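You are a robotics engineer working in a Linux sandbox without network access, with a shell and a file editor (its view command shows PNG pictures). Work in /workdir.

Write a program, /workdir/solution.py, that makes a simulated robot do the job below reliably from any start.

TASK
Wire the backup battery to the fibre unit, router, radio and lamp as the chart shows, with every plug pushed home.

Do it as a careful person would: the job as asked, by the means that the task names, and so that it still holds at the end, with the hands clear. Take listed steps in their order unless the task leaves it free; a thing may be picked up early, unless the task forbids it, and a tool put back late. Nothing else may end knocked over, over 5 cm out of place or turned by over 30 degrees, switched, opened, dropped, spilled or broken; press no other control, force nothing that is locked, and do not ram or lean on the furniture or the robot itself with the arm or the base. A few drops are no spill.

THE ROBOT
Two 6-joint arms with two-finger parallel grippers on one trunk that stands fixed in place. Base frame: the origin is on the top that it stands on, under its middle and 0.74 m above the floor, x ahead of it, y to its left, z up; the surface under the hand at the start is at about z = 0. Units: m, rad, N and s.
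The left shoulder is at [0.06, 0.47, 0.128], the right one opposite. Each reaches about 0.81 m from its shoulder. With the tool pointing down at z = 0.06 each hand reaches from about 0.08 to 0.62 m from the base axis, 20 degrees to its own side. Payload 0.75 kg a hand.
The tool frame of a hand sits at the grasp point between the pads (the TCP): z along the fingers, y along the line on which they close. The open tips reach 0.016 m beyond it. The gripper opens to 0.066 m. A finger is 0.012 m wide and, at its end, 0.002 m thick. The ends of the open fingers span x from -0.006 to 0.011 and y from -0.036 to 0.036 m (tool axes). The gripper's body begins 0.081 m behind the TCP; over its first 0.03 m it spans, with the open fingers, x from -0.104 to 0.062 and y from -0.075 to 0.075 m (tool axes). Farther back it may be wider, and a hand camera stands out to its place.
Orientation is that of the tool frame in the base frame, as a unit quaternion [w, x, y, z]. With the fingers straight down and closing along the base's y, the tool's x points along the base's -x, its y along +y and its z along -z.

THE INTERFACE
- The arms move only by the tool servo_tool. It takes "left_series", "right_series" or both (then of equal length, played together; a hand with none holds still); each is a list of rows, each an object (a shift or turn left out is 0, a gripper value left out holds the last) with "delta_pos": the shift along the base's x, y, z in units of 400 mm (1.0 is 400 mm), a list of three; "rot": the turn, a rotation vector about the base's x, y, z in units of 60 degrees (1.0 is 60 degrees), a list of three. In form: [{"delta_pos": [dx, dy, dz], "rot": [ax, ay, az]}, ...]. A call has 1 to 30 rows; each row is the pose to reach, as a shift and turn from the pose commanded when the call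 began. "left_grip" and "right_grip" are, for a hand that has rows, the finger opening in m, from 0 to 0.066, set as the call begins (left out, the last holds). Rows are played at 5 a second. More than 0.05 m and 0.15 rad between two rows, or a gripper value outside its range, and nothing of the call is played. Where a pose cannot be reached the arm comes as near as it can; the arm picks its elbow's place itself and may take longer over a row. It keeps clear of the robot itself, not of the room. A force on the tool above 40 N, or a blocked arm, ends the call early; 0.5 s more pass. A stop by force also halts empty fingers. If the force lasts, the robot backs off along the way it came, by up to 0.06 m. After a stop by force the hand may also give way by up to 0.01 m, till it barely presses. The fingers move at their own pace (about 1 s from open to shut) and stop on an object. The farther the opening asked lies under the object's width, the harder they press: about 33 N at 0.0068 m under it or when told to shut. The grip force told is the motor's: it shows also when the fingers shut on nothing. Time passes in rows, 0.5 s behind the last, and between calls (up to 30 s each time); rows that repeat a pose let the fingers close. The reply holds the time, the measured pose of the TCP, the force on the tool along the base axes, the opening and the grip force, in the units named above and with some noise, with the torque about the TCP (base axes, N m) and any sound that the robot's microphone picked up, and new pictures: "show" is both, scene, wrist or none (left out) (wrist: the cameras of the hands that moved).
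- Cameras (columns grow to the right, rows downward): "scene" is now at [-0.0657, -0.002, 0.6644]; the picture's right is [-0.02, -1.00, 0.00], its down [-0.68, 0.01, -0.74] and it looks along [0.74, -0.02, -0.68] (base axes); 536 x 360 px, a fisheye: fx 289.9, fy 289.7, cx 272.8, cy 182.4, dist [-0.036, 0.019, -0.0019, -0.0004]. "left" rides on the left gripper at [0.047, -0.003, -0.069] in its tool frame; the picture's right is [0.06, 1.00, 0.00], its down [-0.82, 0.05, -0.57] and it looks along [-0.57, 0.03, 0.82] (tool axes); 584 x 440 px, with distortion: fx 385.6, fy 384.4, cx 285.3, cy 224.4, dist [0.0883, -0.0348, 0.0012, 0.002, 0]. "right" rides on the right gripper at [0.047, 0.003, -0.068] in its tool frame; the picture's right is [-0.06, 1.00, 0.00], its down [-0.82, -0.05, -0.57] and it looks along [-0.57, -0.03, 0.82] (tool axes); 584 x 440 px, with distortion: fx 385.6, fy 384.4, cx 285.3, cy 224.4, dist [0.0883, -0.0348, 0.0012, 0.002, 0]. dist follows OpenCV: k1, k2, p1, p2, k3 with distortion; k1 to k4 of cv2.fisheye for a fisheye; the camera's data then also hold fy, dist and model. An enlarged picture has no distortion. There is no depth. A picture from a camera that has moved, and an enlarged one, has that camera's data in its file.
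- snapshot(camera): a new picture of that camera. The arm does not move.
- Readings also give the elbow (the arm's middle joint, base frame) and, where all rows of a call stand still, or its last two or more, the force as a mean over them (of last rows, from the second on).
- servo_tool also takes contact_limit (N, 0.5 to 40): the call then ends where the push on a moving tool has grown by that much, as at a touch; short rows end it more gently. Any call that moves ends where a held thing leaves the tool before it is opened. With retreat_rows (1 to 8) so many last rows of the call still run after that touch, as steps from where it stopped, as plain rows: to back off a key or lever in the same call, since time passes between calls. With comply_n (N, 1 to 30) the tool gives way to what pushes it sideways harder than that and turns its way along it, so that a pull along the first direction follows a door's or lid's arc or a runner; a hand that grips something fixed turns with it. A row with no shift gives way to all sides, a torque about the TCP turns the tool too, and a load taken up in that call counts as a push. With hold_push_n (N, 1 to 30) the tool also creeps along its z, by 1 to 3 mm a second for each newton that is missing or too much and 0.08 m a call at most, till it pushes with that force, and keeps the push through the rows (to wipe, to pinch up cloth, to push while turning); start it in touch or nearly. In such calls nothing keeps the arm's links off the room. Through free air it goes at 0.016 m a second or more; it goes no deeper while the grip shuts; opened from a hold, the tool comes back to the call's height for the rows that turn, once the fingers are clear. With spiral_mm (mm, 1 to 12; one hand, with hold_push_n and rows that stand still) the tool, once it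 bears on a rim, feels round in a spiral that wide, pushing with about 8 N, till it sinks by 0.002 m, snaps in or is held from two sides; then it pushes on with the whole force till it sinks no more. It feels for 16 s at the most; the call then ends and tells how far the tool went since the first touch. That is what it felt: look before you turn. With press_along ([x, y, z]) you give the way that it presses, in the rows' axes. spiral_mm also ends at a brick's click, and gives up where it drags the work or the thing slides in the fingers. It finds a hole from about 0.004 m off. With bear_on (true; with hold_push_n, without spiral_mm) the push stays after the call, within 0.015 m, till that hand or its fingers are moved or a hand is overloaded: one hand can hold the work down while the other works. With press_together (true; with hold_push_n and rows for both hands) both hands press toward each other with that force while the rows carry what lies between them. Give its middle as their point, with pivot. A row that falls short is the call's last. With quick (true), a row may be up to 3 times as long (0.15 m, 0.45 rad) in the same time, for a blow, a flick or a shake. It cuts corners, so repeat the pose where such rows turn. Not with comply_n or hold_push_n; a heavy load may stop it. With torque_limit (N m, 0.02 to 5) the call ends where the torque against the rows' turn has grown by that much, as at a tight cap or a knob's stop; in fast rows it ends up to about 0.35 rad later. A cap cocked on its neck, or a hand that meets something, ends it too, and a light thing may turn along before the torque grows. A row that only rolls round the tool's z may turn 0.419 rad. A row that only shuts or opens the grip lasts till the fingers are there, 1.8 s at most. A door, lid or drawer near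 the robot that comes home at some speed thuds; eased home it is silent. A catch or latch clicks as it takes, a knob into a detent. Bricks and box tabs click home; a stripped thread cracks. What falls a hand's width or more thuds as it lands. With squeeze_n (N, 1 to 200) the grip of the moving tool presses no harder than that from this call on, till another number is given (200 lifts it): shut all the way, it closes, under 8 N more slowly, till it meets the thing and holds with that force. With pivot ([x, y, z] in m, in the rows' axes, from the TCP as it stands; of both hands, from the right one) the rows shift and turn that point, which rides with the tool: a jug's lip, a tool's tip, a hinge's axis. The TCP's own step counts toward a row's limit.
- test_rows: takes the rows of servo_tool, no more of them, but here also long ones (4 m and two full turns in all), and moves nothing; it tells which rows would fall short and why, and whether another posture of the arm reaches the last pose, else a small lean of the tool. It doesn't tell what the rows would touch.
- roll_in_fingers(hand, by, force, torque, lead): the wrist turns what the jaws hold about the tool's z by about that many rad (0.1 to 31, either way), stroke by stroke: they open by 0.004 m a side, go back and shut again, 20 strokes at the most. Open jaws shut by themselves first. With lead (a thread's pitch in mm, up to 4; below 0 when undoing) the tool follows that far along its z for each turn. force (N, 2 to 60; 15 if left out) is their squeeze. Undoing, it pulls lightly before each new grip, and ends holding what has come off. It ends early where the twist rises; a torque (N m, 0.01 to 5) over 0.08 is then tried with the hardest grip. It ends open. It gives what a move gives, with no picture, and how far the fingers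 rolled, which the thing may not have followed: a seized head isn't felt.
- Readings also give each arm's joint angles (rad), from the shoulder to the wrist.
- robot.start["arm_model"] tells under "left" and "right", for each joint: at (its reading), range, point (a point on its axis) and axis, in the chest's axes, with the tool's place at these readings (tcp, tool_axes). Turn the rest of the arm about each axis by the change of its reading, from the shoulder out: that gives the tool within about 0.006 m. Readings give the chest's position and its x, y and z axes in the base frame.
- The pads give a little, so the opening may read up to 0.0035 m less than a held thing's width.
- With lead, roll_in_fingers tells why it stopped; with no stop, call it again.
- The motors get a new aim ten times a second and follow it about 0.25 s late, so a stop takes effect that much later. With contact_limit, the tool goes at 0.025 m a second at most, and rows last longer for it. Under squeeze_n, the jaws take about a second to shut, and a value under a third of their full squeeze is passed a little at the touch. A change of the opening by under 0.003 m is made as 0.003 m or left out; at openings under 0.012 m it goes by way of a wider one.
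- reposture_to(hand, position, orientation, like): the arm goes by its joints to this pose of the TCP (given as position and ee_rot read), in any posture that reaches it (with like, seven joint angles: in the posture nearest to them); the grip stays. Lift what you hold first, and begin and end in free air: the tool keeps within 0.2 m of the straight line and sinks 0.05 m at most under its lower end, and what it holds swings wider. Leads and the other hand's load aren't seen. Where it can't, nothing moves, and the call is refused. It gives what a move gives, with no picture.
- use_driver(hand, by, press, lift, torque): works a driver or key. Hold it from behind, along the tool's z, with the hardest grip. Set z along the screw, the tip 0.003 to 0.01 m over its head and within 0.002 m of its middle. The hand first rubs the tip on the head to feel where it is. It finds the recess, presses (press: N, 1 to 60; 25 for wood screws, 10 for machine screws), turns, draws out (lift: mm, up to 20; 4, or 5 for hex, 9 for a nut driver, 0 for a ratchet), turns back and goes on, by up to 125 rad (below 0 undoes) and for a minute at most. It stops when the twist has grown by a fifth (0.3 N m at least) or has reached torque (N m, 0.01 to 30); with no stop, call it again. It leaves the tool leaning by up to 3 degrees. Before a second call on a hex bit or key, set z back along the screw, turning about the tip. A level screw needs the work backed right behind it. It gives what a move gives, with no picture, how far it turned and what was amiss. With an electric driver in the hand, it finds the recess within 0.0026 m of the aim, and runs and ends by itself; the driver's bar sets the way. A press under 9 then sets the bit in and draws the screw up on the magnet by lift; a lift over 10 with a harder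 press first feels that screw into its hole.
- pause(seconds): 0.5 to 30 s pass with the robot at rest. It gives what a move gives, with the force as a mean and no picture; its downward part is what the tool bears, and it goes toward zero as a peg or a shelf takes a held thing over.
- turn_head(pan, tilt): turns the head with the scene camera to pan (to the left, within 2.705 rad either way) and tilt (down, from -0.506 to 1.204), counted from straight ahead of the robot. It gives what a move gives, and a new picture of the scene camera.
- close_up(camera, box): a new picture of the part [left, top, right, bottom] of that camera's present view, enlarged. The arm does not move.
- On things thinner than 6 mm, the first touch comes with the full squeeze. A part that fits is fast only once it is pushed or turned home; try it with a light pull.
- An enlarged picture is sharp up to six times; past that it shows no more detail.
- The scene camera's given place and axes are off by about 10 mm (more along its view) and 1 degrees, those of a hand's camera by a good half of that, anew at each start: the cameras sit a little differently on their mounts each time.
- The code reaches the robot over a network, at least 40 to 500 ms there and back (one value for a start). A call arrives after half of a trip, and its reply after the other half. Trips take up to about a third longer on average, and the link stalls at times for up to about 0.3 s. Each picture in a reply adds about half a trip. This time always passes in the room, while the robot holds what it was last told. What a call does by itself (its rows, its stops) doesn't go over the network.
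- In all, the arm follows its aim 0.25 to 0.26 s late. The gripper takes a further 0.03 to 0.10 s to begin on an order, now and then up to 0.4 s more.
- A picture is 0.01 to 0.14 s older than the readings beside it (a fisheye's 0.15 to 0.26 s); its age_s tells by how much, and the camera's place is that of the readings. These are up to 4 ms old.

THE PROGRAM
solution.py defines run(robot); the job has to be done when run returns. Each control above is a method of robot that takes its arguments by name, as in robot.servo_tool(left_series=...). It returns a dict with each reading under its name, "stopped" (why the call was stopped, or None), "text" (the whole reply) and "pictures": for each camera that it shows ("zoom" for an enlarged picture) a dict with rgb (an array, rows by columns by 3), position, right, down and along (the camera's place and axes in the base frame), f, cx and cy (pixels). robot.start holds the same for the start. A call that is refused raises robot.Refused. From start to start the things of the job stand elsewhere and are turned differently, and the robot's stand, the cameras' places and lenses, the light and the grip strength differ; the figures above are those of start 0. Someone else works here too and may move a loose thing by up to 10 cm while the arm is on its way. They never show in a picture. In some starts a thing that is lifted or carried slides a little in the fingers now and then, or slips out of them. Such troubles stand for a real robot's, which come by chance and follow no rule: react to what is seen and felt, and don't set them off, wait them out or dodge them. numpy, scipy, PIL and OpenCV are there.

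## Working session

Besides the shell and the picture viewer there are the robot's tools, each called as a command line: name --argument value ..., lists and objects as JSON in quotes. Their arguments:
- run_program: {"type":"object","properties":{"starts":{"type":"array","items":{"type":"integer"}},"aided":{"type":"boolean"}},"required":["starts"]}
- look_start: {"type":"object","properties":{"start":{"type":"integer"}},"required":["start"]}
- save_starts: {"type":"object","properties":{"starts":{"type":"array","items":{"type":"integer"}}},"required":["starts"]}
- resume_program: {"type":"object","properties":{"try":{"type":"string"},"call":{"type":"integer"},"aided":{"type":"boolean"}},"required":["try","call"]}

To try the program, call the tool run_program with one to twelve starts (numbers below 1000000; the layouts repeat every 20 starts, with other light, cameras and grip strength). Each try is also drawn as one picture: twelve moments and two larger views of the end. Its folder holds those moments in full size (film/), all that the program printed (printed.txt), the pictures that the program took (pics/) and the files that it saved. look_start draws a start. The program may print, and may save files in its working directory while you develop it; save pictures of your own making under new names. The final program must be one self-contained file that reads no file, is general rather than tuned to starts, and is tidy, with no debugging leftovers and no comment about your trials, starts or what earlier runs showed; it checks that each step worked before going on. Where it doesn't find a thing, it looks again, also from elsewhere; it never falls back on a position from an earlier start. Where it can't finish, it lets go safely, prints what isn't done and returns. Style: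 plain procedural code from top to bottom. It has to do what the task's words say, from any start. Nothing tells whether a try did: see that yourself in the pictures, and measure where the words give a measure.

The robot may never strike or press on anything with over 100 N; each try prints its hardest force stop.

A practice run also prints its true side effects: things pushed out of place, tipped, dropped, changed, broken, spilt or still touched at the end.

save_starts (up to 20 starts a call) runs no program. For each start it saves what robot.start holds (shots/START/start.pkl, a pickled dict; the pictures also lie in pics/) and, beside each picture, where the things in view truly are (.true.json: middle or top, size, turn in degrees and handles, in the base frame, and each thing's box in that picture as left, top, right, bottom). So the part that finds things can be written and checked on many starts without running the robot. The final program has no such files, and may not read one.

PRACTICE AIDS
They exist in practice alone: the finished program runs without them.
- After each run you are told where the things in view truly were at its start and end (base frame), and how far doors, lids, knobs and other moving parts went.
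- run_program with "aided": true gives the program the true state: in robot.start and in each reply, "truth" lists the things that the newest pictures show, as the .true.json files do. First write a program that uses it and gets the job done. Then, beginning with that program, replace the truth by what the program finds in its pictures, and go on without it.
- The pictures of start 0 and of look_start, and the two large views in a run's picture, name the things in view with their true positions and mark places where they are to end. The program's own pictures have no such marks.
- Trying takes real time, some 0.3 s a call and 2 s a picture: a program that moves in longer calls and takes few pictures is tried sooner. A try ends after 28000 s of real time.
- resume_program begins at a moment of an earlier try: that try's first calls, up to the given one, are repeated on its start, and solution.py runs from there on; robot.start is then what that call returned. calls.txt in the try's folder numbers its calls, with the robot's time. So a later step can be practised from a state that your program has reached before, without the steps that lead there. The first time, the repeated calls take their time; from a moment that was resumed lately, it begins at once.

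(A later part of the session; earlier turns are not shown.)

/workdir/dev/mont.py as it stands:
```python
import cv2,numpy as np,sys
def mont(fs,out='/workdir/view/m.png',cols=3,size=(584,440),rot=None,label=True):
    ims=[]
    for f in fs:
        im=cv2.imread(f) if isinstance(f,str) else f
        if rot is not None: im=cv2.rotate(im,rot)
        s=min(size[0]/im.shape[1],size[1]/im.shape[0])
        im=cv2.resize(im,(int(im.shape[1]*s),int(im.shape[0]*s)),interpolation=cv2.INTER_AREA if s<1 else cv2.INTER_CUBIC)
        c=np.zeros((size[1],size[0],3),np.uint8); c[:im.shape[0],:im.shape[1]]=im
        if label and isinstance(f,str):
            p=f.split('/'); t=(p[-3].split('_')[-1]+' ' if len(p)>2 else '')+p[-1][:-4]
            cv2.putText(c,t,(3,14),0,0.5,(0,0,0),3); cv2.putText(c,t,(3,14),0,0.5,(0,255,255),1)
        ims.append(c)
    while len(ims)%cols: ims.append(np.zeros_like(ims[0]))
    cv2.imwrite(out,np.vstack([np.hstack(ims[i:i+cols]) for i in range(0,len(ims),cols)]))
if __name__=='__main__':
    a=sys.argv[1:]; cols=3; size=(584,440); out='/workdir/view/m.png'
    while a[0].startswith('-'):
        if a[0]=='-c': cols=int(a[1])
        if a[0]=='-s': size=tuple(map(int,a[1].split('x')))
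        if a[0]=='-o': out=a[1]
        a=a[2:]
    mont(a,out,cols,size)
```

View /workdir/view/finA.png

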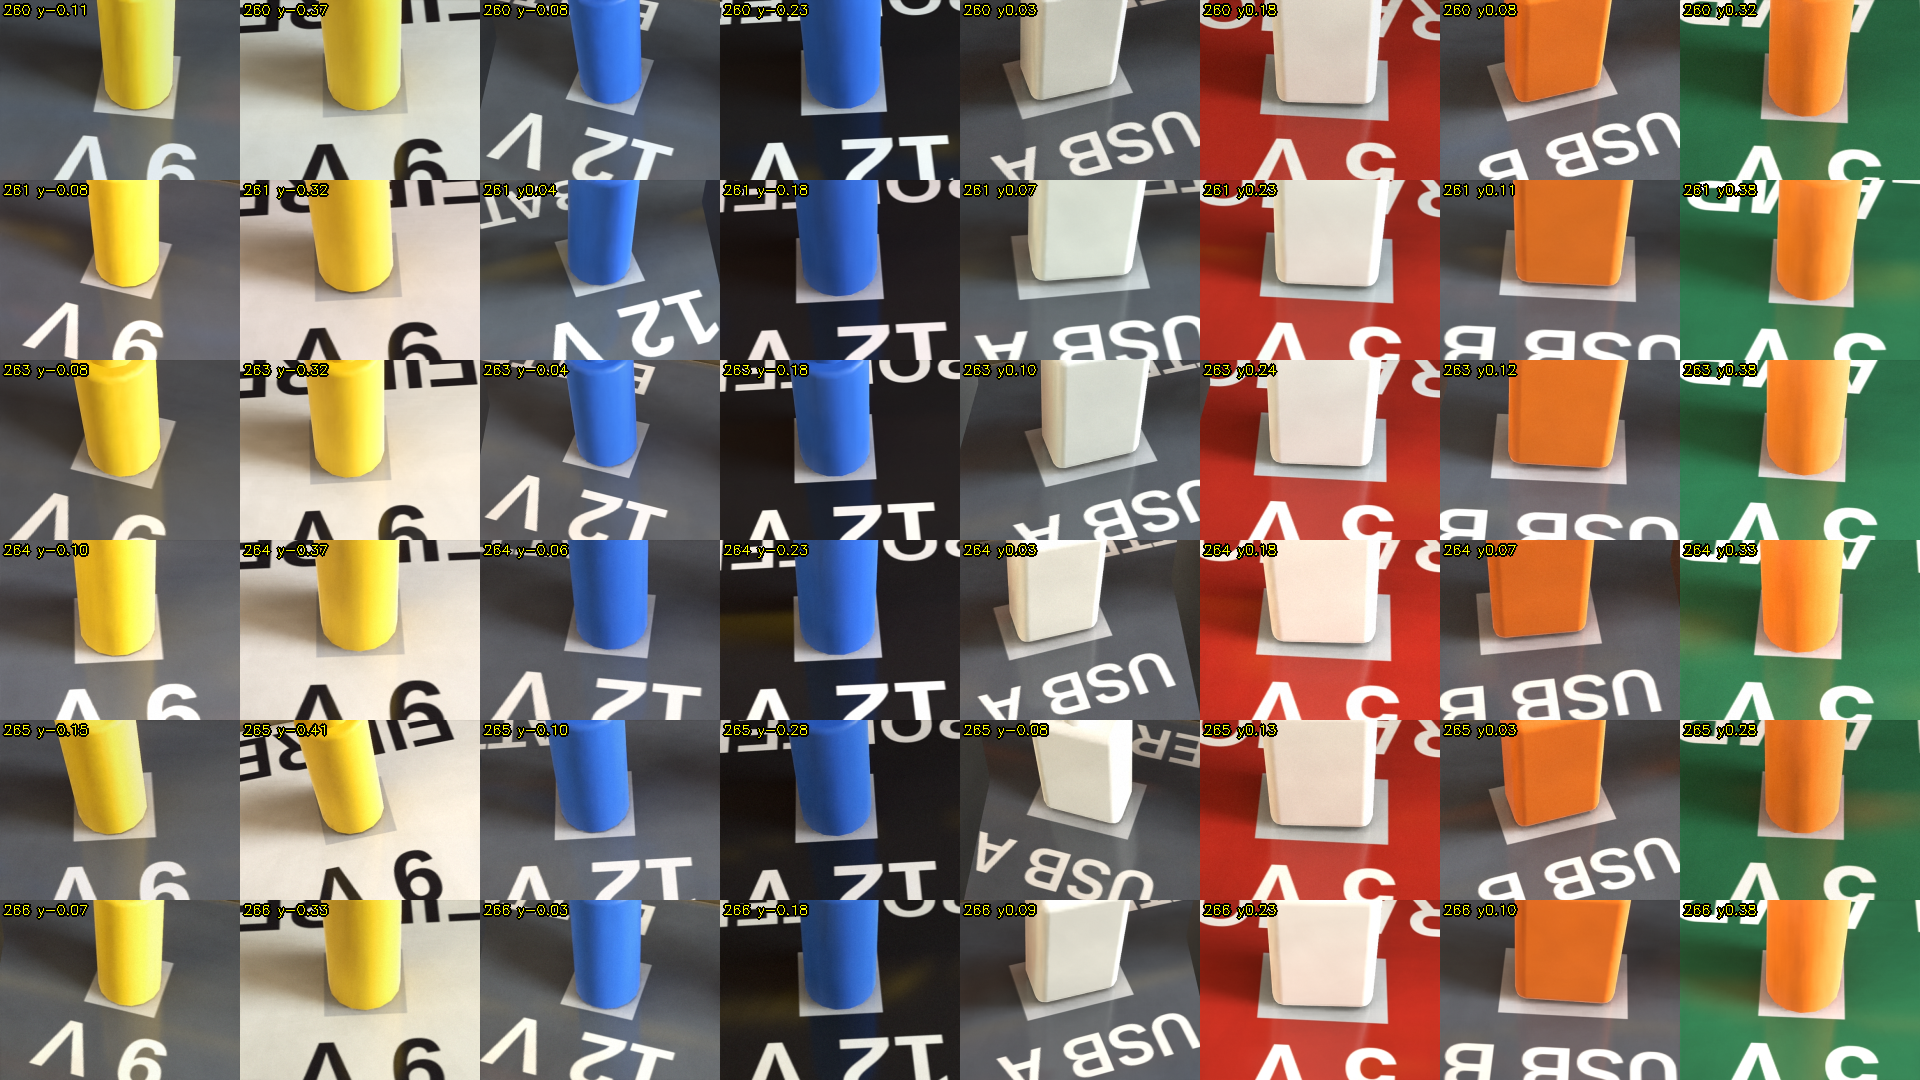

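View /workdir/view/finB.png

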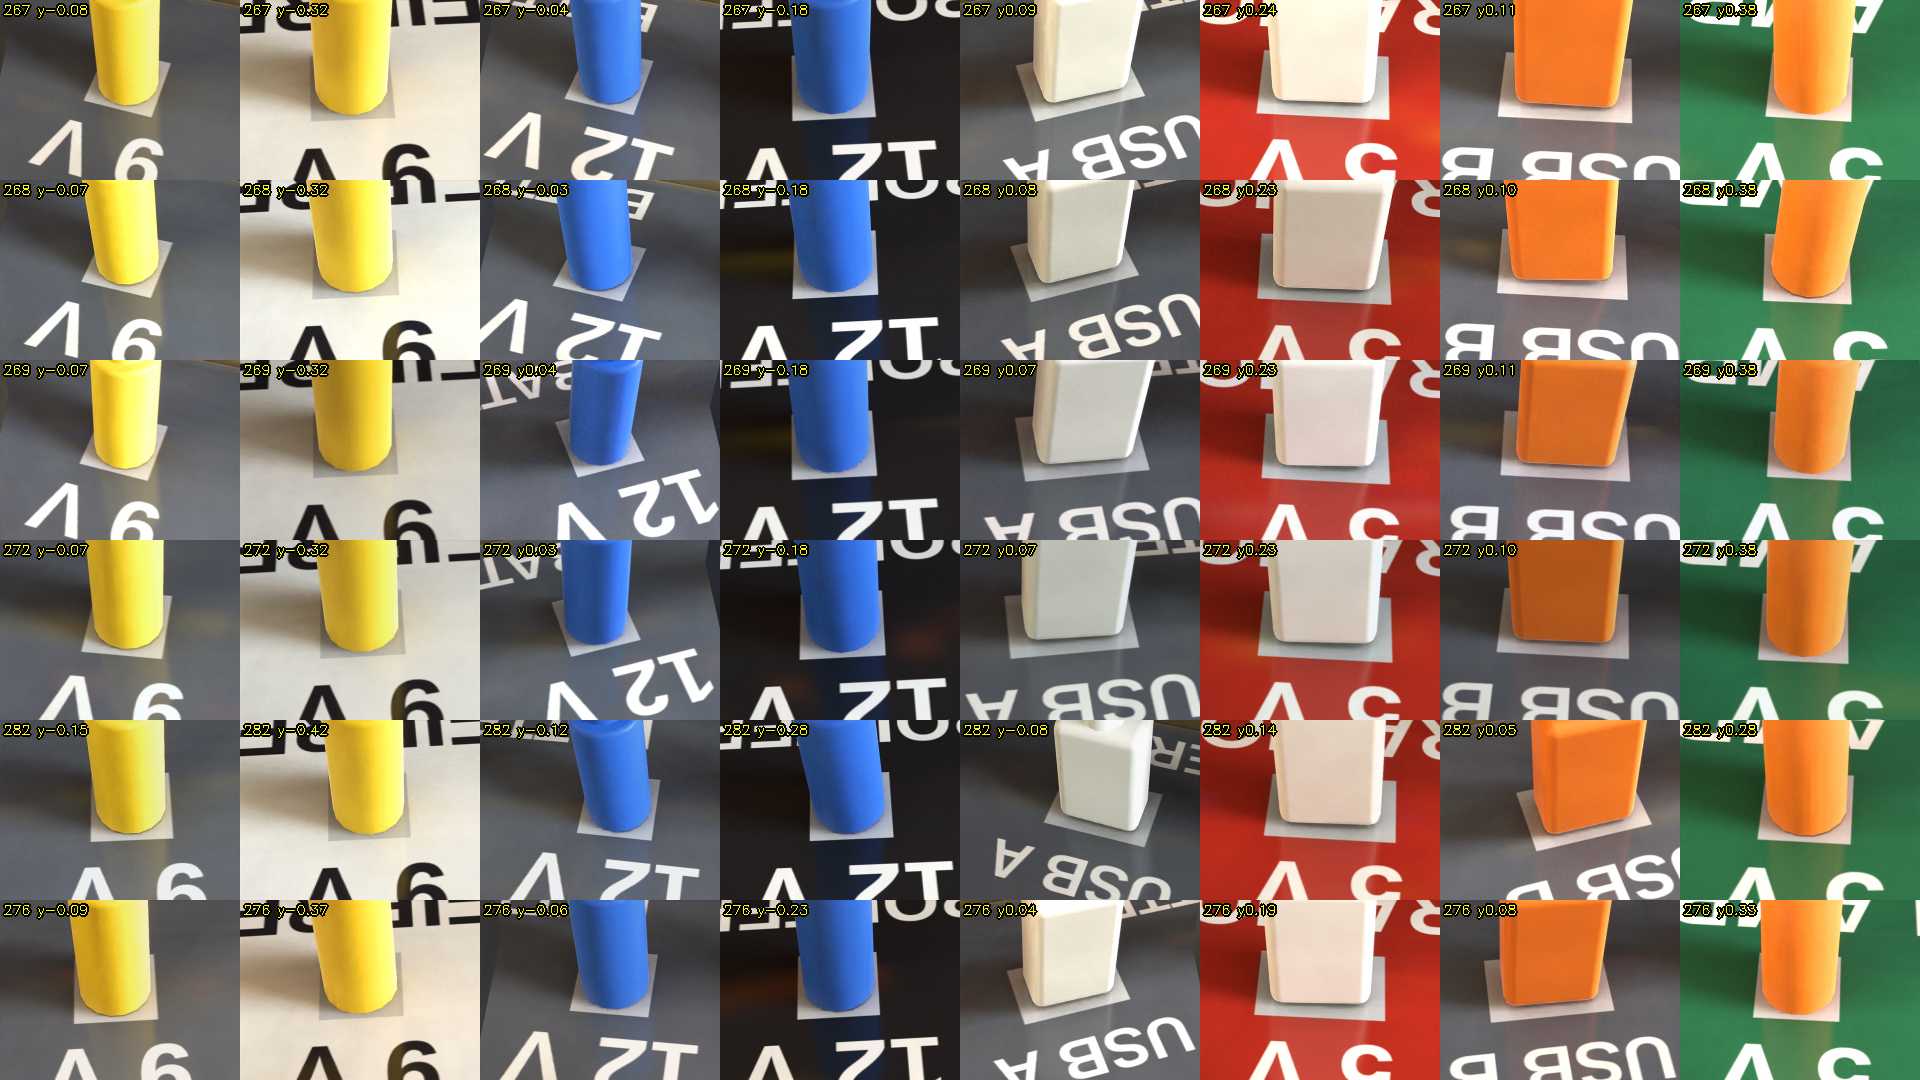

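```bash
cd /workdir && cmp solution.py dev/solution_091.py && echo same && wc -l solution.py && python3 -m py_compile solution.py && grep -nE "open\(|pickle|imread|imwrite|truth|\.json|np\.load|np\.save" solution.py; ls runs/092_start269; cat runs/092_start269/printed.txt; grep -nE "stop|block" runs/092_start269/calls.txt | cut -c1-260 | head -40
```

```text
same
1808 solution.py
calls.txt
film
film.png
pics
printed.txt
solution.py
Setback: the blue plug is no longer where it was
Setback: the blue plug cannot be taken this way
Setback: the right arm stopped: stopped in row 11 (right hand): the force on the tool passed its limit at 40 N (the readings are from after the stop); the commanded pose is now the measured one
Setback: the right arm stopped: stopped in row 4 (right hand): the force on the tool passed its limit at 40 N (the readings are from after the stop); the commanded pose is now the measured one
Setback: the right arm stopped: stopped in row 7 (right hand): the force on the tool passed its limit at 40 N (the readings are from after the stop); the commanded pose is now the measured one
Setback: the right arm stopped: stopped in row 7 (right hand): the force on the tool passed its limit at 40 N (the readings are from after the stop); the commanded pose is now the measured one
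Setback: the right arm stopped: stopped in row 7 (right hand): the arm was blocked; the commanded pose is now the measured one
Setback: the right arm stopped: stopped in row 7 (right hand): the arm was blocked; the commanded pose is now the measured one
Setback: no loose blue plug is in sight
Setback: the right arm stopped: stopped in row 22 (right hand): the force on the tool passed its limit at 40 N (the readings are from after the stop); the commanded pose is now the measured one
Setback: the right arm stopped: stopped in row 21 (right hand): the force on the tool passed its limit at 40 N (the readings are from after the stop); the commanded pose is now the measured one
Setback: the fingers missed the orange plug
All eight plugs are home.
```

View /workdir/runs/092_start269/film.png

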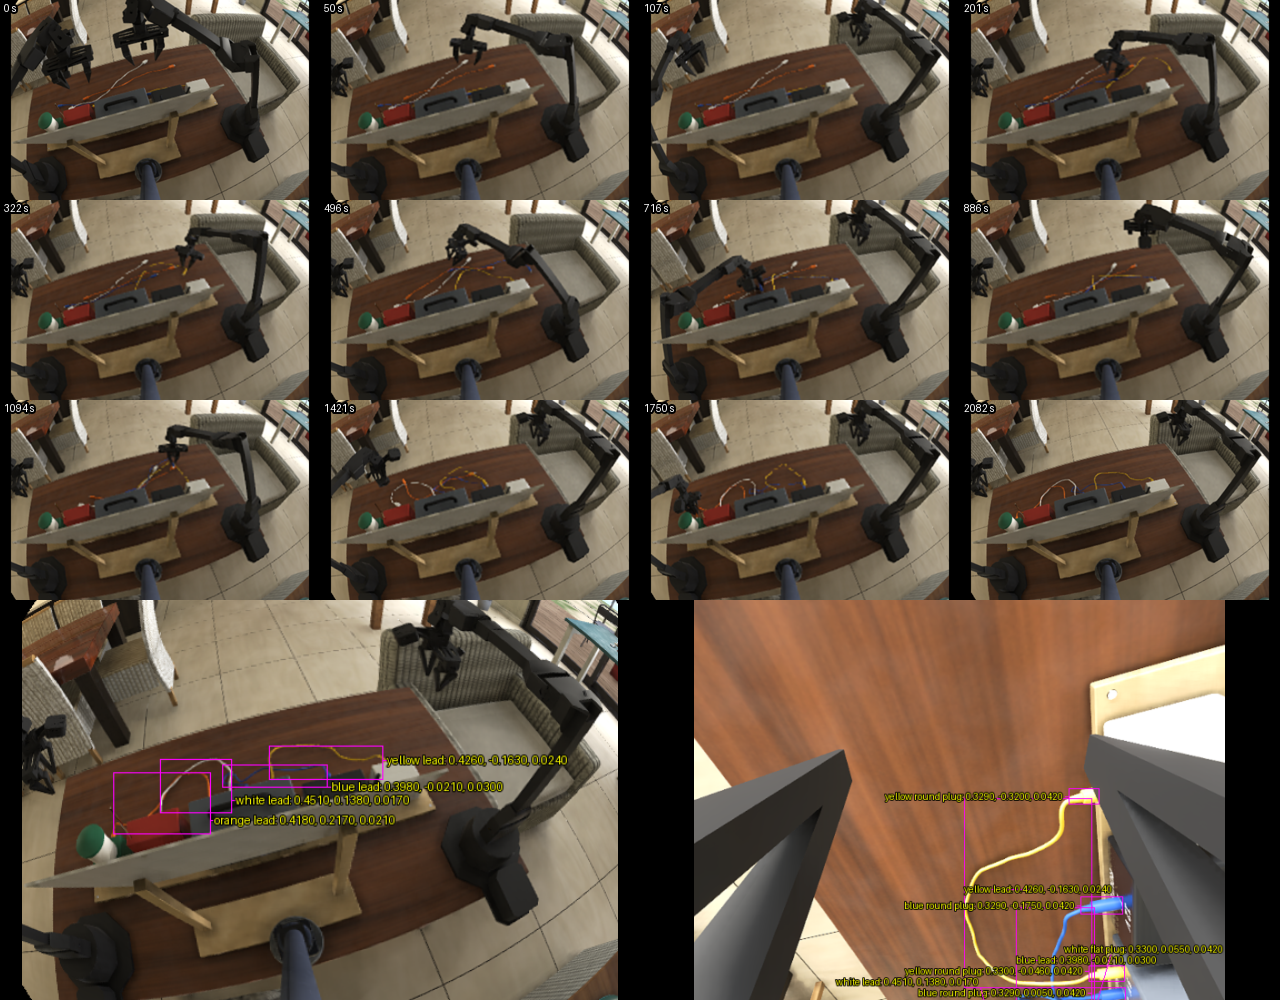

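```bash
cd /workdir && wc -l runs/092_start269/calls.txt; head -5 runs/092_start269/calls.txt | cut -c1-300; ls runs/092_start269/pics | wc -l; cat dev/pc.py; for d in runs/091_* runs/092_*; do echo "== $d"; grep -E "stopped" $d/printed.txt | cut -c1-130; done
```

```text
1172 runs/092_start269/calls.txt
1 2.6 s reposture_to
2 5.3 s reposture_to
3 9.9 s servo_tool
4 11.6 s servo_tool
5 11.8 s close_up
864
# pc.py [-c n] [-s WxH] RUN:call,call ...   montage by call number
import sys,os,cv2
sys.path.insert(0,'/workdir/dev')
from pv import listing
from mont import mont
a=sys.argv[1:]; cols=4; size=(438,330)
while a[0].startswith('-'):
    if a[0]=='-c': cols=int(a[1])
    if a[0]=='-s': size=tuple(map(int,a[1].split('x')))
    a=a[2:]
ims=[]
for x in a:
    run,cs=x.split(':'); L=listing(run)
    for c in cs.split(','):
        if '-' in c: lo,hi=map(int,c.split('-')); sel=[l for l in L if lo<=l[1]<=hi]
        else: sel=[min(L,key=lambda l:abs(l[1]-int(c)))]
        for t,c,f in sel:
            im=cv2.resize(cv2.imread(f),size,interpolation=cv2.INTER_AREA); s='%s c%d'%(run,c)
            cv2.putText(im,s,(3,14),0,0.5,(0,0,0),3); cv2.putText(im,s,(3,14),0,0.5,(0,255,255),1); ims.append(im)
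if os.path.exists('/workdir/view/m.png'): os.remove('/workdir/view/m.png')
mont(ims,cols=cols,size=size)
== runs/091_start230
== runs/091_start231
== runs/091_start232
== runs/091_start233
== runs/091_start234
== runs/091_start235
== runs/091_start237
== runs/091_start238
Setback: the left arm stopped: stopped in row 5 (left hand): the held thing left the tool; the commanded pose is now the measured 
== runs/091_start239
== runs/091_start248
== runs/091_start256
== runs/091_start262
== runs/092_start260
== runs/092_start261
== runs/092_start263
== runs/092_start264
== runs/092_start265
== runs/092_start266
== runs/092_start267
== runs/092_start268
Setback: the left arm stopped: stopped in row 14 (left hand): the arm was blocked; the commanded pose is now the measured one
== runs/092_start269
Setback: the right arm stopped: stopped in row 11 (right hand): the force on the tool passed its limit at 40 N (the readings are f
Setback: the right arm stopped: stopped in row 4 (right hand): the force on the tool passed its limit at 40 N (the readings are fr
Setback: the right arm stopped: stopped in row 7 (right hand): the force on the tool passed its limit at 40 N (the readings are fr
Setback: the right arm stopped: stopped in row 7 (right hand): the force on the tool passed its limit at 40 N (the readings are fr
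Setback: the right arm stopped: stopped in row 7 (right hand): the arm was blocked; the commanded pose is now the measured one
Setback: the right arm stopped: stopped in row 7 (right hand): the arm was blocked; the commanded pose is now the measured one
Setback: the right arm stopped: stopped in row 22 (right hand): the force on the tool passed its limit at 40 N (the readings are f
Setback: the right arm stopped: stopped in row 21 (right hand): the force on the tool passed its limit at 40 N (the readings are f
== runs/092_start272
== runs/092_start276
== runs/092_start282
```

```bash
cd /workdir && ls src; wc -l src/*; grep -n "^def " solution.py
```

```text
p0_head.py
p1_arm.py
p2_cam.py
p3_fit.py
p4_room.py
p5_table.py
p6_board.py
p7_pick.py
p8_push.py
p9_main.py
   26 src/p0_head.py
  206 src/p1_arm.py
   76 src/p2_cam.py
  183 src/p3_fit.py
   63 src/p4_room.py
  190 src/p5_table.py
  130 src/p6_board.py
  442 src/p7_pick.py
  267 src/p8_push.py
  255 src/p9_main.py
 1838 total
23:def altered(thing, **changes):
46:def turn(vector):
50:def turn_vector(matrix):
54:def unit(vector):
58:def heading(degrees):
62:def wrap(degrees):
66:def hand_axes(yaw, pitch=0.0, roll=0.0):
71:def forward(hand, joints):
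86:def wrist_offset(hand, place, axes):
90:def inverse(hand, place, axes):
104:def reachable(hand, place, axes, slack=0.0, joint_slack=0.04):
111:def arm_points(job, hand, place, axes):
122:def lean_to_reach(job, hand, place, axes):
133:def joints_now(job, hand):
140:def tool_pose(job, hand):
144:def opening(job, hand):
148:def take_command(job, hand, place, axes):
157:def renew_command(job, hand):
163:def listen(job, reply):
168:def play(job, hand, aims, grip=None):
197:def joint_path(job, hand, poses, pace):
212:def move(job, hand, *poses, pace=0.03, grip=None):
222:def nudge(job, hand, place, axes, pace=0.012, gain=0.6):
228:def set_grip(job, hand, width):
234:def camera_of(job, hand, picture):
244:def project(view, points):
257:def sample(image, pixels):
262:def snapshot(job, hand):
266:def close_up(job, hand, points):
284:def aim_camera(job, hand, place, target, yaw=0.0):
293:def new_job(robot):
316:def placed(corners, place, axes):
320:def box(xs, ys, zs):
324:def hull_of(view, corners):
333:def outline(view, parts, place, axes, spacing, covers):
352:def edge_strength(drop, mixes):
356:def slide_shape(view, parts, place, axes, reach, contrast, depths=(0.0,), covers=()):
376:def find_edges(view, pixels, normals, mixes, reach):
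387:def fit_shape(view, parts, place, axes, spread, contrast, covers=(), reaches=(10, 7, 4, 3, 2, 2)):
429:def fingers(width):
433:def finger_covers(job, hand, view):
437:def section(x, size, radius, steps=4):
444:def plug_body(kind):
455:def plug_tip(kind):
462:def plug_collar(margin=0.0):
467:def socket_parts(kind):
474:def socket_shapes(kind):
480:def calibrate_camera(job, hand, view):
513:def clearance(job, hand, place, axes):
523:def feasible(job, hand, place, axes, slack=0.0):
528:def travel(job, hand, place, axes, grip=None, heights=(0.10, 0.14, 0.18, 0.22), pace=0.035):
543:def park_pose(hand):
547:def park(job, hand):
565:def colour_of(rgb):
573:def lead_colours(rgb, wood):
579:def table_map(job, hand, view, middle, half, level=0.0):
604:def plug_guesses(table, colour):
626:def fit_plug(view, colour, kind, place, axes, spread, covers, reaches=(12, 8, 5, 3, 2)):
634:def has_colour(view, plug):
641:def is_backwards(view, plug):
652:def match_plug(view, colour, kind, place, axes, reach, covers):
668:def best_match(view, colour, kinds, place, bearing, reach, covers):
682:def recognise_plug(job, hand, guess, colour, kinds):
705:def look_down(job, across, farther=0.0):
717:def find_plug(job, socket):
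754:def match_ports(view, face):
769:def find_board(job):
784:def tool_for(place, axes, held):
790:def plug_before(socket, gap):
795:def find_hole(view, socket, reach):
807:def fit_socket(view, socket, parts, reach, covers):
817:def look_at_socket(job, socket, parts, reach):
829:def find_sockets(job):
856:def calibrate_cameras(job):
884:def bearing_of(axes):
888:def lying(kind, place, bearing):
892:def on_edge(plug):
896:def grip_pose(plug, grip, shift=PUSH_GRIP):
905:def meets_plugs(job, place, axes):
911:def can_take(job, plug, grip, slack):
917:def turns_short_way(hand, first, second):
923:def upright_grip(job, plug, hand, facing, slack, pitches, rolls, best_pitch=3):
932:def push_pose(job, socket, grip, gap, shift=PUSH_GRIP):
939:def joint_ways(jacobian, way):
944:def stances(job, socket, shift, leans, hands=HANDS):
961:def pushing_grip(job, plug, socket, slack):
973:def free_spots(job, plug, wanted):
986:def loose_grips(job, plug, holds, slack, rolls):
993:def plan_lay(job, plug, grips, spots, turn_by, rolls):
1006:def plan_shift(job, plug, holds, spots, turn_by):
1017:def seen_from(table, plug):
1022:def stretch_of(table, lead, plug, place, radius):
1032:def lead_against(job, table, plug, rather):
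1054:def cluttered(table, plug, shift, within):
1063:def lies_under(job, table, plug):
1072:def clear_landing(job, table, plug, grip, shift):
1081:def rolled_like(axes, model):
1086:def in_tool(view, plug):
1093:def held_now(job, hand, plug):
1120:def rolled_to_meet(job, plug, grip):
1129:def carry_cord(job, stretch, take, laid, put, level, by_way_of=()):
1143:def move_lead_off(job, grip, table, plug, rather):
1161:def hover(job, plug, grip):
1168:def look_closely(job, plug, grip):
1180:def pick_up(job, plug, grip, shifts, firmly=False):
1233:def let_go(job, hand, width=0.032):
1242:def plan_tip_over(job, plug, grips, spots, slant):
1260:def tip_over(job, plug, socket, grip, spots):
1277:def shift_plug(job, plug, socket, spots, turn_by, by_way_of=None):
1316:def find_socket(job, hand, plug, socket, reach, spread):
1337:def sight(job, hand, plug, socket, reach, spread):
1355:def pose_before(job, hand, held, socket, gap):
1364:def tip_from(job, hand, held, socket):
1369:def press(job, hand, held, socket, push, aside=(0.0, 0.0)):
1386:def check_hold(job, hand, held, socket):
1398:def approach(job, hand, held, socket, deeper):
1418:def settle_on_tip(seen):
1424:def drive_in(job, hand, held, seen):
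1447:def insert(job, grip, held, socket):
1467:def plug_at(job, view, socket):
1484:def socket_behind(job, held, socket):
1503:def inspect(job, socket):
1524:def push_from_behind(job, seen):
1568:def best_order(rows):
1574:def match_chart(job, view):
1599:def read_chart(job):
1616:def recover(job):
1635:def attempt(job, step, *arguments, tries):
1651:def lay_ready(job, plug, socket):
1673:def draw_aside(job, device):
1690:def far_stretch(job, colour, anywhere):
1710:def fish_in(job, device, anywhere):
1727:def haul_in(job, device):
1735:def connect(job, socket):
1764:def survey(job):
1777:def wire(job, device):
1794:def run(robot):
```

```bash
cd /workdir && sed -n 160,232p solution.py; sed -n 505,562p solution.py; sed -n 1616,1808p solution.py
```

```text
    take_command(job, hand, place, lean_to_reach(job, hand, place, axes))


def listen(job, reply):
    """Note the snap that a plug makes as it goes home."""
    job.snapped = job.snapped or 'snap' in str(reply.get('heard'))


def play(job, hand, aims, grip=None):
    """Command these joint angles one after the other, in rows short enough for the servo."""
    path = [job.aim[hand]]
    for aim in np.clip(aims, JOINT_RANGE[0] + 0.005, JOINT_RANGE[1] - 0.005):
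        (place, axes, _), (last_place, last_axes, _) = forward(hand, aim), forward(hand, path[-1])
        length = max(np.linalg.norm(place - last_place) / 0.04, np.linalg.norm(turn_vector(axes @ last_axes.T)) / 0.13,
                     np.abs(aim - path[-1]).max() / 0.25)
        path += list(np.linspace(path[-1], aim, int(length) + 2)[1:])
    for first in range(1, len(path), 22):
        start, start_axes, _ = forward(hand, job.aim[hand])
        rows = []
        for aim in path[first:first + 22]:
            place, axes, _ = forward(hand, aim)
            rows.append({'delta_pos': ((place - start) / 0.4).tolist(),
                         'rot': (turn_vector(axes @ start_axes.T) / (np.pi / 3)).tolist()})
        order = {hand + '_series': rows}
        if grip is not None and first == 1:
            order[hand + '_grip'] = float(min(grip, WIDE_OPEN))
        job.reading = job.robot.servo_tool(**order)
        job.aim[hand] = aim
        listen(job, job.reading)
        if job.reading['stopped']:
            job.aim[hand] = joints_now(job, hand) + SAG
            raise Setback('the %s arm stopped: %s' % (hand, job.reading['stopped']))
        if np.abs(joints_now(job, hand) - aim).max() > 0.4:
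            job.aim[hand] = joints_now(job, hand)
            raise Setback('the %s arm does not follow' % hand)


def joint_path(job, hand, poses, pace):
    """Joint angles along straight lines from where the tool is through the poses."""
    path = [joints_now(job, hand)]
    for place, axes in poses:
        begin, end = path[-1], inverse(hand, place, lean_to_reach(job, hand, place, axes))
        start = forward(hand, begin)[0]
        count = int(max(np.linalg.norm(place - start) / pace, np.abs(end - begin)[3:].max() / 0.12)) + 1
        for share in np.arange(1, count + 1) / count:
            blend = begin + share * (end - begin)
            between = start + share * (place - start)
            joints = inverse(hand, between, lean_to_reach(job, hand, between, forward(hand, blend)[1]))
            path.append(joints if np.abs(joints - blend).max() < 1.0 else blend)


def move(job, hand, *poses, pace=0.03, grip=None):
    """Take the tool through the poses, making up for sag and friction; gives how far each joint fell short."""
    path, aims = joint_path(job, hand, poses, pace), []
    for joints, step in zip(path[1:], np.diff(path, axis=0)):
        job.way[hand] = np.where(np.abs(step) > 0.001, np.sign(step), job.way[hand])
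        aims.append(joints + SAG + FRICTION * job.way[hand] + job.trim[hand])
    play(job, hand, aims + aims[-1:] * 2, grip)
    return path[-1] - joints_now(job, hand)


def nudge(job, hand, place, axes, pace=0.012, gain=0.6):
    """A short move in free air, from whose shortfall the next one learns."""
    short = move(job, hand, (place, axes), pace=pace)
    job.trim[hand] = np.clip(job.trim[hand] + gain * short, -0.03, 0.03)


def set_grip(job, hand, width):
    play(job, hand, [job.aim[hand]] * 5, width)


# ---------------------------------------------------------------- the hand cameras
HAND = np.concatenate([box((-0.015, 0.017), (-0.035, 0.035), [-0.025]),
                       box((-0.022, 0.03), (-0.05, 0.0, 0.05), [-0.06]),
                       box((-0.03, 0.005, 0.04), np.linspace(-0.075, 0.075, 9), (-0.081, -0.11)),
                       box((-0.04, -0.055, -0.07, -0.085), (-0.022, 0.0, 0.022), [-0.099]),
                       box([-0.104], (-0.022, 0.0, 0.022), (-0.11, -0.13)),
                       box([0.065], (-0.022, 0.022), (-0.065, -0.1))])


def clearance(job, hand, place, axes):
    """How far hand and arm keep off the table and the things on the board, beyond the room that errors need."""
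    arm = arm_points(job, hand, place, axes)
    points = np.r_[(placed(HAND, place, job.tilt[hand].T @ axes) - job.board.place) @ job.board.axes, arm]
    room = np.r_[0.002 + 0.06 * np.linalg.norm(HAND, axis=1), np.full(len(arm), ARM_RADIUS)]
    beyond = np.maximum(points[:, None] - OBSTACLES[:, 2:], 0)
    beyond[..., :2] = np.maximum(beyond[..., :2], OBSTACLES[:, :2] - points[:, None, :2])
    return np.min(np.minimum(np.linalg.norm(beyond, axis=2).min(1), points[:, 2]) - room)


def feasible(job, hand, place, axes, slack=0.0):
    """Whether the hand can take this pose, with so much reach and half as much room to spare."""
    return reachable(hand, place, axes, slack, 0.06 + 5 * slack) and clearance(job, hand, place, axes) > slack / 2


def travel(job, hand, place, axes, grip=None, heights=(0.10, 0.14, 0.18, 0.22), pace=0.035):
    """Go up, across and down to a pose, no higher than it takes to keep clear; the other arm makes way first."""
    if job.busy not in (None, hand):
        park(job, job.busy)
    job.busy = hand
    start, start_axes = tool_pose(job, hand)
    for height in heights:
        poses = [(np.r_[start[:2], max(start[2], height)], start_axes), (np.r_[place[:2], max(place[2], height)], axes),
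                 (place, axes)]
        path = [forward(hand, joints)[:2] for joints in joint_path(job, hand, poses[:2], 0.02)]
        if all(clearance(job, hand, *pose) > 0 for pose in path if pose[0][2] > height - 0.005):
            break
    move(job, hand, *poses, pace=pace, grip=grip)


def park_pose(hand):
    return np.array([0.42, 0.46 * SIDE[hand], 0.22]), hand_axes(100 * SIDE[hand])


def park(job, hand):
    job.busy = hand
    travel(job, hand, *park_pose(hand), grip=WIDE_OPEN, heights=(0.14, 0.18, 0.22))
    take_command(job, hand, *park_pose(hand))
    job.trim[hand], job.busy = np.zeros(6), None


# ---------------------------------------------------------------- finding the leads on the table

COLOURS = (*MIX, 'glare')
# The free part of the table, in the board's frame.
BOARD_EDGE, TABLE_FRONT, TABLE_SIDE = 0.022, 0.28, 0.58
# The ways a plug may lie: level, on its edge, rolled or pitched.
TILTS = (0 * X, np.pi / 2 * X, 0.52 * X, -0.52 * X, 1.05 * X, -1.05 * X, 0.35 * Y, -0.35 * Y)
# Where to look for a plug, counted from where it should be: outwards in long steps, later in between and farther ahead.
SEARCH_STEPS = [(0.075 * step, 0.05 * (step % 2)) for step in sorted(range(-14, 15), key=lambda n: abs(n) + 3.5 * (n % 2))]
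def recover(job):
    """After a setback, lay down or leave what the hand holds, and draw the hand back."""
    hand = job.busy
    for _ in range(3) if hand else ():
        try:
            place, axes = tool_pose(job, hand)
            if job.holding == 'loose' and opening(job, hand) > 0.002:
                clear = place + X * max(0.0, job.board.place[0] + 0.1 - place[0])
                move(job, hand, (clear, axes), (np.r_[clear[:2], min(place[2], 0.022)], axes), pace=0.008)
            elif job.holding == 'plugged':
                move(job, hand, (place, axes))
            return let_go(job, hand, max(0.032, opening(job, hand)))
        except (Setback, job.robot.Refused):
            job.holding = None
            if tool_pose(job, hand)[0][2] > 0.06:
                with suppress(job.robot.Refused):
                    renew_command(job, hand)


def attempt(job, step, *arguments, tries):
    """Try a step till it says that it is done; gives whether it is."""
    job.glimpsed, job.setbacks = None, 0
    for _ in range(tries):
        try:
            if step(job, *arguments):
                return True
        except (Setback, job.robot.Refused) as setback:
            print('Setback:', setback)
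            job.setbacks += 1
            recover(job)
            if isinstance(setback, Lost):
                break
    return False


def lay_ready(job, plug, socket):
    """Lay a plug down before its socket, so that the hand that is to push it in can take it."""
    side = SIDE[socket.stances[0].hand]
    shoulder = SHOULDER * [1, side, 0]
    # A place that has not served twice is given up for one farther out.
    wanted = socket.place + 0.11 * X + socket.lays // 2 % 3 * np.array([0.025, 0.12 * (shoulder[1] - socket.place[1]), 0])
    if side * plug.place[1] < 0:
        # It lies on the other hand's side, and changes hands in the middle.
        wanted[1] = side * min(side * wanted[1], 0.08)
    spots = free_spots(job, plug, wanted)
    good = [cell for cell in spots if all(pushing_grip(job, lying(plug.kind, cell + 0.03 * unit(cell - shoulder), turned), socket, 0.012)
                                          for turned in (180, 180 + 22 * side))]
    nearer = sorted(spots[::3], key=lambda cell: np.linalg.norm(cell - shoulder))
    # The lead swings the plug round as it is let go, so laying it again allows for the swing that it has shown.
    if socket.laid:
        socket.swing = np.clip(wrap(bearing_of(plug.axes) - bearing_of(socket.laid.axes)), -60, 60)
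    bearing = 180 + (35, 50, 20)[socket.lays % 3] * side - socket.swing
    socket.lays += 1
    socket.laid = shift_plug(job, plug, socket, good + nearer, wrap(bearing - bearing_of(plug.axes)))
    socket.tried = False


def draw_aside(job, device):
    """Draw a lead by its device end to that side of the table, which brings its other end clear of the far side's leads."""
    side, port = np.sign(device.across), job.sockets[device.mate]
    far = [0.2, 0.6 * side, 0.125] if SIDE[port.stances[0].hand] == side else [0.2, 0.54 * side, 0.085]
    plug = find_plug(job, device)
    if device.kind == port.kind and side * plug.place[1] < 0 and side * plug.axes[1, 0] < -0.5:
        raise Lost('only one %s plug is in sight' % device.colour)
    device.lies = plug.place[1]
    if side * plug.place[1] < 0:
        lay_ready(job, plug, device)
        return False
    spots = free_spots(job, plug, placed([0.09, 0.5 * side, 0], job.board.place, job.board.axes))
    port.lies = job.board.place[1] + 0.1 * side
    return shift_plug(job, plug, device, spots, wrap(180 + 10 * side - bearing_of(plug.axes)),
                      placed(far, job.board.place, job.board.axes))


def far_stretch(job, colour, anywhere):
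    """A lead's last stretch before it runs over the table's edge; else None, or if any will do, its outermost stretch."""
    best = (0.0 if anywhere else 0.5, None)
    for across in job.board.place[1] + np.arange(-0.48, 0.5, 0.16):
        _, table = look_down(job, across)
        ahead, aside, _ = np.moveaxis((table.cells - job.board.place) @ job.board.axes, -1, 0)
        outside = np.maximum(ahead - TABLE_FRONT, np.abs(aside) - TABLE_SIDE + 0.04)
        own = table.colours == COLOURS.index(colour)
        pieces = cv2.connectedComponents(cv2.dilate(own.astype(np.uint8), np.ones((7, 7))))[1] * own
        on_table = own & (outside < 0) & (ahead > 0.06)
        lead = on_table & (np.bincount(pieces[on_table], minlength=pieces.max() + 1)[pieces] > 100)
        hangs = np.isin(pieces, pieces[own & (outside > 0.025)])
        room = cv2.distanceTransform((own | (table.colours < 0)).astype(np.uint8), cv2.DIST_L2, 3) / 1000
        worth = lead * (np.minimum(room, 0.016) + np.where(hangs, 1 + 0.3 * outside, 0.1 * np.hypot(ahead, aside)))
        if worth.max() > best[0]:
            place = table.cells.reshape(-1, 3)[worth.argmax()]
            best = (worth.max(), altered(stretch_of(table, lead, lying('round', place, 180), place, 0.012), colour=colour))
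    return best[1]


def fish_in(job, device, anywhere):
    """Pinch a lead and draw it in, to bring a plug up over the table's edge or out of hiding; gives whether it could."""
    stretch = far_stretch(job, device.colour, anywhere)
    if not stretch:
        return False
    anchor, across = device if device.filled else job.sockets[device.mate], stretch.place[1]
    wanted, height = anchor.place + 0.09 * X, 0.15
    if not anchor.filled:
        # A loose lead slides back unless all of it has come up over the edge.
        wanted[1], height = across + np.copysign(0.35, across * (0.2 - abs(across))), 0.42
    take, laid, put = plan_shift(job, stretch, list(product(HANDS, (0, 180))), free_spots(job, stretch, wanted), 0)
    table = hover(job, stretch, take)
    stretch = stretch_of(table, table.colours == COLOURS.index(device.colour), stretch, stretch.place, 0.025)
    carry_cord(job, stretch, take, laid, put, -0.004, [np.array([wanted[0], across, height])])
    return True


def haul_in(job, device):
    """Pull a lead by its other end, since its device end is hidden or out of reach."""
    port = job.sockets[device.mate]
    port.lies = device.lies - 0.45 * np.sign(device.across)
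    plug = find_plug(job, port)
    return shift_plug(job, plug, port, free_spots(job, plug, plug.place + 0.14 * plug.axes[:, 0]), 0)


def connect(job, socket):
    """Take the next step towards a plug that is home in this socket; gives whether it is seen to be."""
    seen = socket.hand and inspect(job, socket)
    socket.filled = bool(seen)
    if seen and seen.gap < socket.leeway:
        return True
    job.changes += 1
    if seen:
        push_from_behind(job, seen)
        if seen.gap < DOUBTFUL_GAP:
            socket.leeway = min(socket.leeway + 0.0002, DOUBTFUL_GAP)
        return False
    plug, mate = find_plug(job, socket), job.sockets[socket.mate]
    if socket.name in PORTS and socket.kind == mate.kind and not mate.filled and abs(plug.place[1] - mate.lies) < 0.06:
        raise Lost('only one %s plug is in sight' % socket.colour)
    # A plug that did not go in from where it lay is first laid elsewhere.
    level = lying(plug.kind, plug.place, bearing_of(plug.axes))
    grip = None if socket.tried or on_edge(plug) else pushing_grip(job, level, socket, 0.008)
    socket.lies = plug.place[1]
    if grip:
        socket.tried = True
        held = held_now(job, grip.hand, pick_up(job, plug, grip, [PUSH_GRIP], firmly=True))
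        socket.lies, socket.laid = socket.place[1], None
        insert(job, grip, held, socket)
    else:
        lay_ready(job, plug, socket)
    return False


def survey(job):
    """Learn the cameras, find the sockets and give each its lead from the chart."""
    calibrate_cameras(job)
    find_board(job)
    find_sockets(job)
    for port, colour, device in read_chart(job):
        for socket, mate in ((job.sockets[port], device), (job.sockets[device], port)):
            vars(socket).update(colour=colour, mate=mate, hand=None, tried=False, lays=0, laid=None, swing=0.0, slants=[1, -1])
            socket.lies = job.board.place[1] + (0.3 * np.sign(socket.across) if mate == port else 0.0)
            socket.stances = stances(job, socket, PUSH_GRIP, LEANS if socket.kind == 'round' else [0])
    return True


def wire(job, device):
    """Take one lead to its port and its device; gives whether both plugs are seen to be home."""
    port = job.sockets[device.mate]
    for _ in range(0 if port.filled or device.filled else 3):
        if attempt(job, draw_aside, device, tries=3):
            break
        if not attempt(job, fish_in, device, False, tries=1):
            attempt(job, haul_in, device, tries=2)
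    for _ in range(3):
        port_home = attempt(job, connect, port, tries=10)
        if attempt(job, connect, device, tries=10) and (port_home or attempt(job, connect, port, tries=10)):
            return True
        if not attempt(job, fish_in, device, port.empty or device.empty, tries=2):
            break
    return False


def run(robot):
    job = new_job(robot)
    for hand in HANDS:
        take_command(job, hand, *park_pose(hand))
    undone = DEVICES
    if attempt(job, survey, tries=2):
        # Handling one lead can loosen another, so the last round is one in which nothing had to be touched.
        for _ in range(5):
            job.changes = 0
            undone = [name for name in DEVICES if not wire(job, job.sockets[name])]
            if not job.changes:
                break
    for hand in HANDS:
        attempt(job, park, hand, tries=1)
    print('Not done: the leads to the ' + ', the '.join(undone) if undone else 'All eight plugs are home.')
```

```bash
cd /workdir && awk '$2>380 && $2<1000' runs/092_start269/calls.txt | awk '{printf "%s:%s:%s ", $1,$2,substr($4,1,4)} END{print ""}' | fold -w 220
```

```text
220:381.5:serv 221:381.7:snap 222:382.1:clos 223:384.0:serv 224:384.2:clos 225:386.5:serv 226:387.8:serv 227:389.7:serv 228:391.7:serv 229:394.0:serv 230:399.1:serv 231:400.2:serv 232:401.5:serv 233:406.6:serv 234:408.9:
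serv 235:410.6:serv 236:412.4:serv 237:414.3:serv 238:415.2:repo 239:420.4:serv 240:425.3:serv 241:425.4:snap 242:426.6:clos 243:432.4:serv 244:433.4:serv 245:433.6:snap 246:434.0:clos 247:436.0:clos 248:440.2:serv 249:4
42.1:serv 250:443.0:repo 251:448.1:serv 252:449.2:serv 253:449.4:snap 254:450.6:clos 255:453.1:serv 256:453.2:snap 257:460.5:serv 258:465.6:serv 259:470.7:serv 260:472.2:serv 261:472.4:snap 262:472.8:clos 263:474.9:serv 
264:476.4:serv 265:478.4:serv 266:480.4:serv 267:484.1:serv 268:486.0:serv 269:487.9:serv 270:488.8:repo 271:491.1:serv 272:491.2:snap 273:491.6:clos 274:495.7:serv 275:495.9:snap 276:496.4:clos 277:500.7:serv 278:502.2:
serv 279:504.1:serv 280:506.2:serv 281:509.7:serv 282:511.6:serv 283:513.5:serv 284:514.4:repo 285:516.8:serv 286:516.9:snap 287:517.4:clos 288:521.6:serv 289:523.5:serv 290:524.4:repo 291:529.6:serv 292:534.7:serv 293:5
39.8:serv 294:540.0:snap 295:547.0:serv 296:551.5:serv 297:551.6:snap 298:552.0:clos 299:554.2:serv 300:554.4:clos 301:556.8:serv 302:558.2:serv 303:560.1:serv 304:562.0:serv 305:564.1:serv 306:569.5:serv 307:573.7:serv 
308:576.5:serv 309:578.0:serv 310:580.7:serv 311:582.6:serv 312:583.5:repo 313:588.6:serv 314:589.7:serv 315:589.9:snap 316:591.0:clos 317:596.5:serv 318:598.0:serv 319:598.9:repo 320:604.1:serv 321:605.6:serv 322:605.7:
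snap 323:612.2:serv 324:613.7:serv 325:614.6:repo 326:618.3:serv 327:618.5:snap 328:618.9:clos 329:621.0:serv 330:621.2:clos 331:623.5:serv 332:625.0:serv 333:626.9:serv 334:628.8:serv 335:631.1:serv 336:633.9:serv 337:6
36.0:serv 338:642.5:serv 339:644.4:serv 340:645.4:repo 341:650.5:serv 342:651.8:serv 343:653.5:serv 344:655.4:serv 345:656.3:repo 346:658.4:serv 347:660.1:serv 348:662.0:serv 349:662.9:repo 350:665.1:serv 351:666.8:serv 
352:668.7:serv 353:669.6:repo 354:671.6:serv 355:673.3:serv 356:675.2:serv 357:676.1:repo 358:678.1:serv 359:679.8:serv 360:681.6:serv 361:682.6:repo 362:684.7:serv 363:684.8:snap 364:688.8:serv 365:689.0:snap 366:694.4:
serv 367:695.3:repo 368:700.5:serv 369:702.0:serv 370:702.1:snap 371:703.6:clos 372:706.8:serv 373:707.1:snap 374:707.5:clos 375:709.8:serv 376:710.0:clos 377:712.6:serv 378:714.1:serv 379:716.0:serv 380:718.4:serv 381:7
20.5:serv 382:720.6:clos 383:723.3:serv 384:723.5:clos 385:723.8:clos 386:725.7:serv 387:725.9:clos 388:728.2:serv 389:728.3:clos 390:728.8:clos 391:730.8:serv 392:731.0:clos 393:733.0:serv 394:733.2:clos 395:735.3:serv 
396:735.4:clos 397:737.7:serv 398:737.8:clos 399:740.3:serv 400:740.5:clos 401:740.8:clos 402:742.6:serv 403:742.8:clos 404:743.1:clos 405:744.9:serv 406:745.1:clos 407:745.4:clos 408:747.3:serv 409:747.5:clos 410:747.8:
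clos 411:749.6:serv 412:749.8:clos 413:750.1:clos 414:751.6:serv 415:751.8:clos 416:752.1:clos 417:754.0:serv 418:756.2:serv 419:758.1:serv 420:759.0:repo 421:764.2:serv 422:766.6:serv 423:767.5:repo 424:772.7:serv 425:7
73.8:serv 426:774.0:snap 427:777.6:serv 428:777.8:snap 429:781.4:serv 430:781.5:snap 431:786.4:serv 432:786.5:snap 433:790.4:serv 434:790.5:snap 435:795.0:serv 436:795.1:snap 437:798.8:serv 438:799.0:snap 439:804.5:serv 
440:805.4:repo 441:810.5:serv 442:811.6:serv 443:811.8:snap 444:818.4:serv 445:819.5:serv 446:820.4:repo 447:825.5:serv 448:827.0:serv 449:827.2:snap 450:833.9:serv 451:835.4:serv 452:836.3:repo 453:840.6:serv 454:840.8:
snap 455:844.6:serv 456:844.8:snap 457:849.4:serv 458:849.6:snap 459:853.5:serv 460:853.7:snap 461:858.4:serv 462:858.5:snap 463:862.5:serv 464:862.7:snap 465:866.2:serv 466:866.4:snap 467:869.1:serv 468:871.0:serv 469:8
71.9:repo 470:877.0:serv 471:877.9:repo 472:883.0:serv 473:883.2:snap 474:885.8:serv 475:886.0:snap 476:888.6:serv 477:888.8:snap 478:891.6:serv 479:891.8:snap 480:897.2:serv 481:899.0:serv 482:899.9:repo 483:904.7:serv 
484:904.8:snap 485:907.5:serv 486:907.6:snap 487:910.3:serv 488:910.5:snap 489:914.7:serv 490:914.9:snap 491:920.2:serv 492:921.7:serv 493:922.6:repo 494:925.9:serv 495:926.1:snap 496:927.9:serv 497:929.4:serv 498:931.4:
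serv 499:933.5:serv 500:938.6:serv 501:940.7:serv 502:942.6:serv 503:943.5:repo 504:948.6:serv 505:948.8:snap 506:951.5:serv 507:951.6:snap 508:954.4:serv 509:954.5:snap 510:957.4:serv 511:957.5:snap 512:962.8:serv 513:9
64.7:serv 514:965.6:repo 515:970.3:serv 516:970.5:snap 517:973.2:serv 518:973.4:snap 519:976.1:serv 520:976.2:snap 521:980.6:serv 522:980.7:snap 523:986.1:serv 524:987.5:serv 525:988.5:repo 526:993.6:serv 527:996.3:serv 
528:996.5:snap 529:998.3:serv 530:999.8:serv 
```

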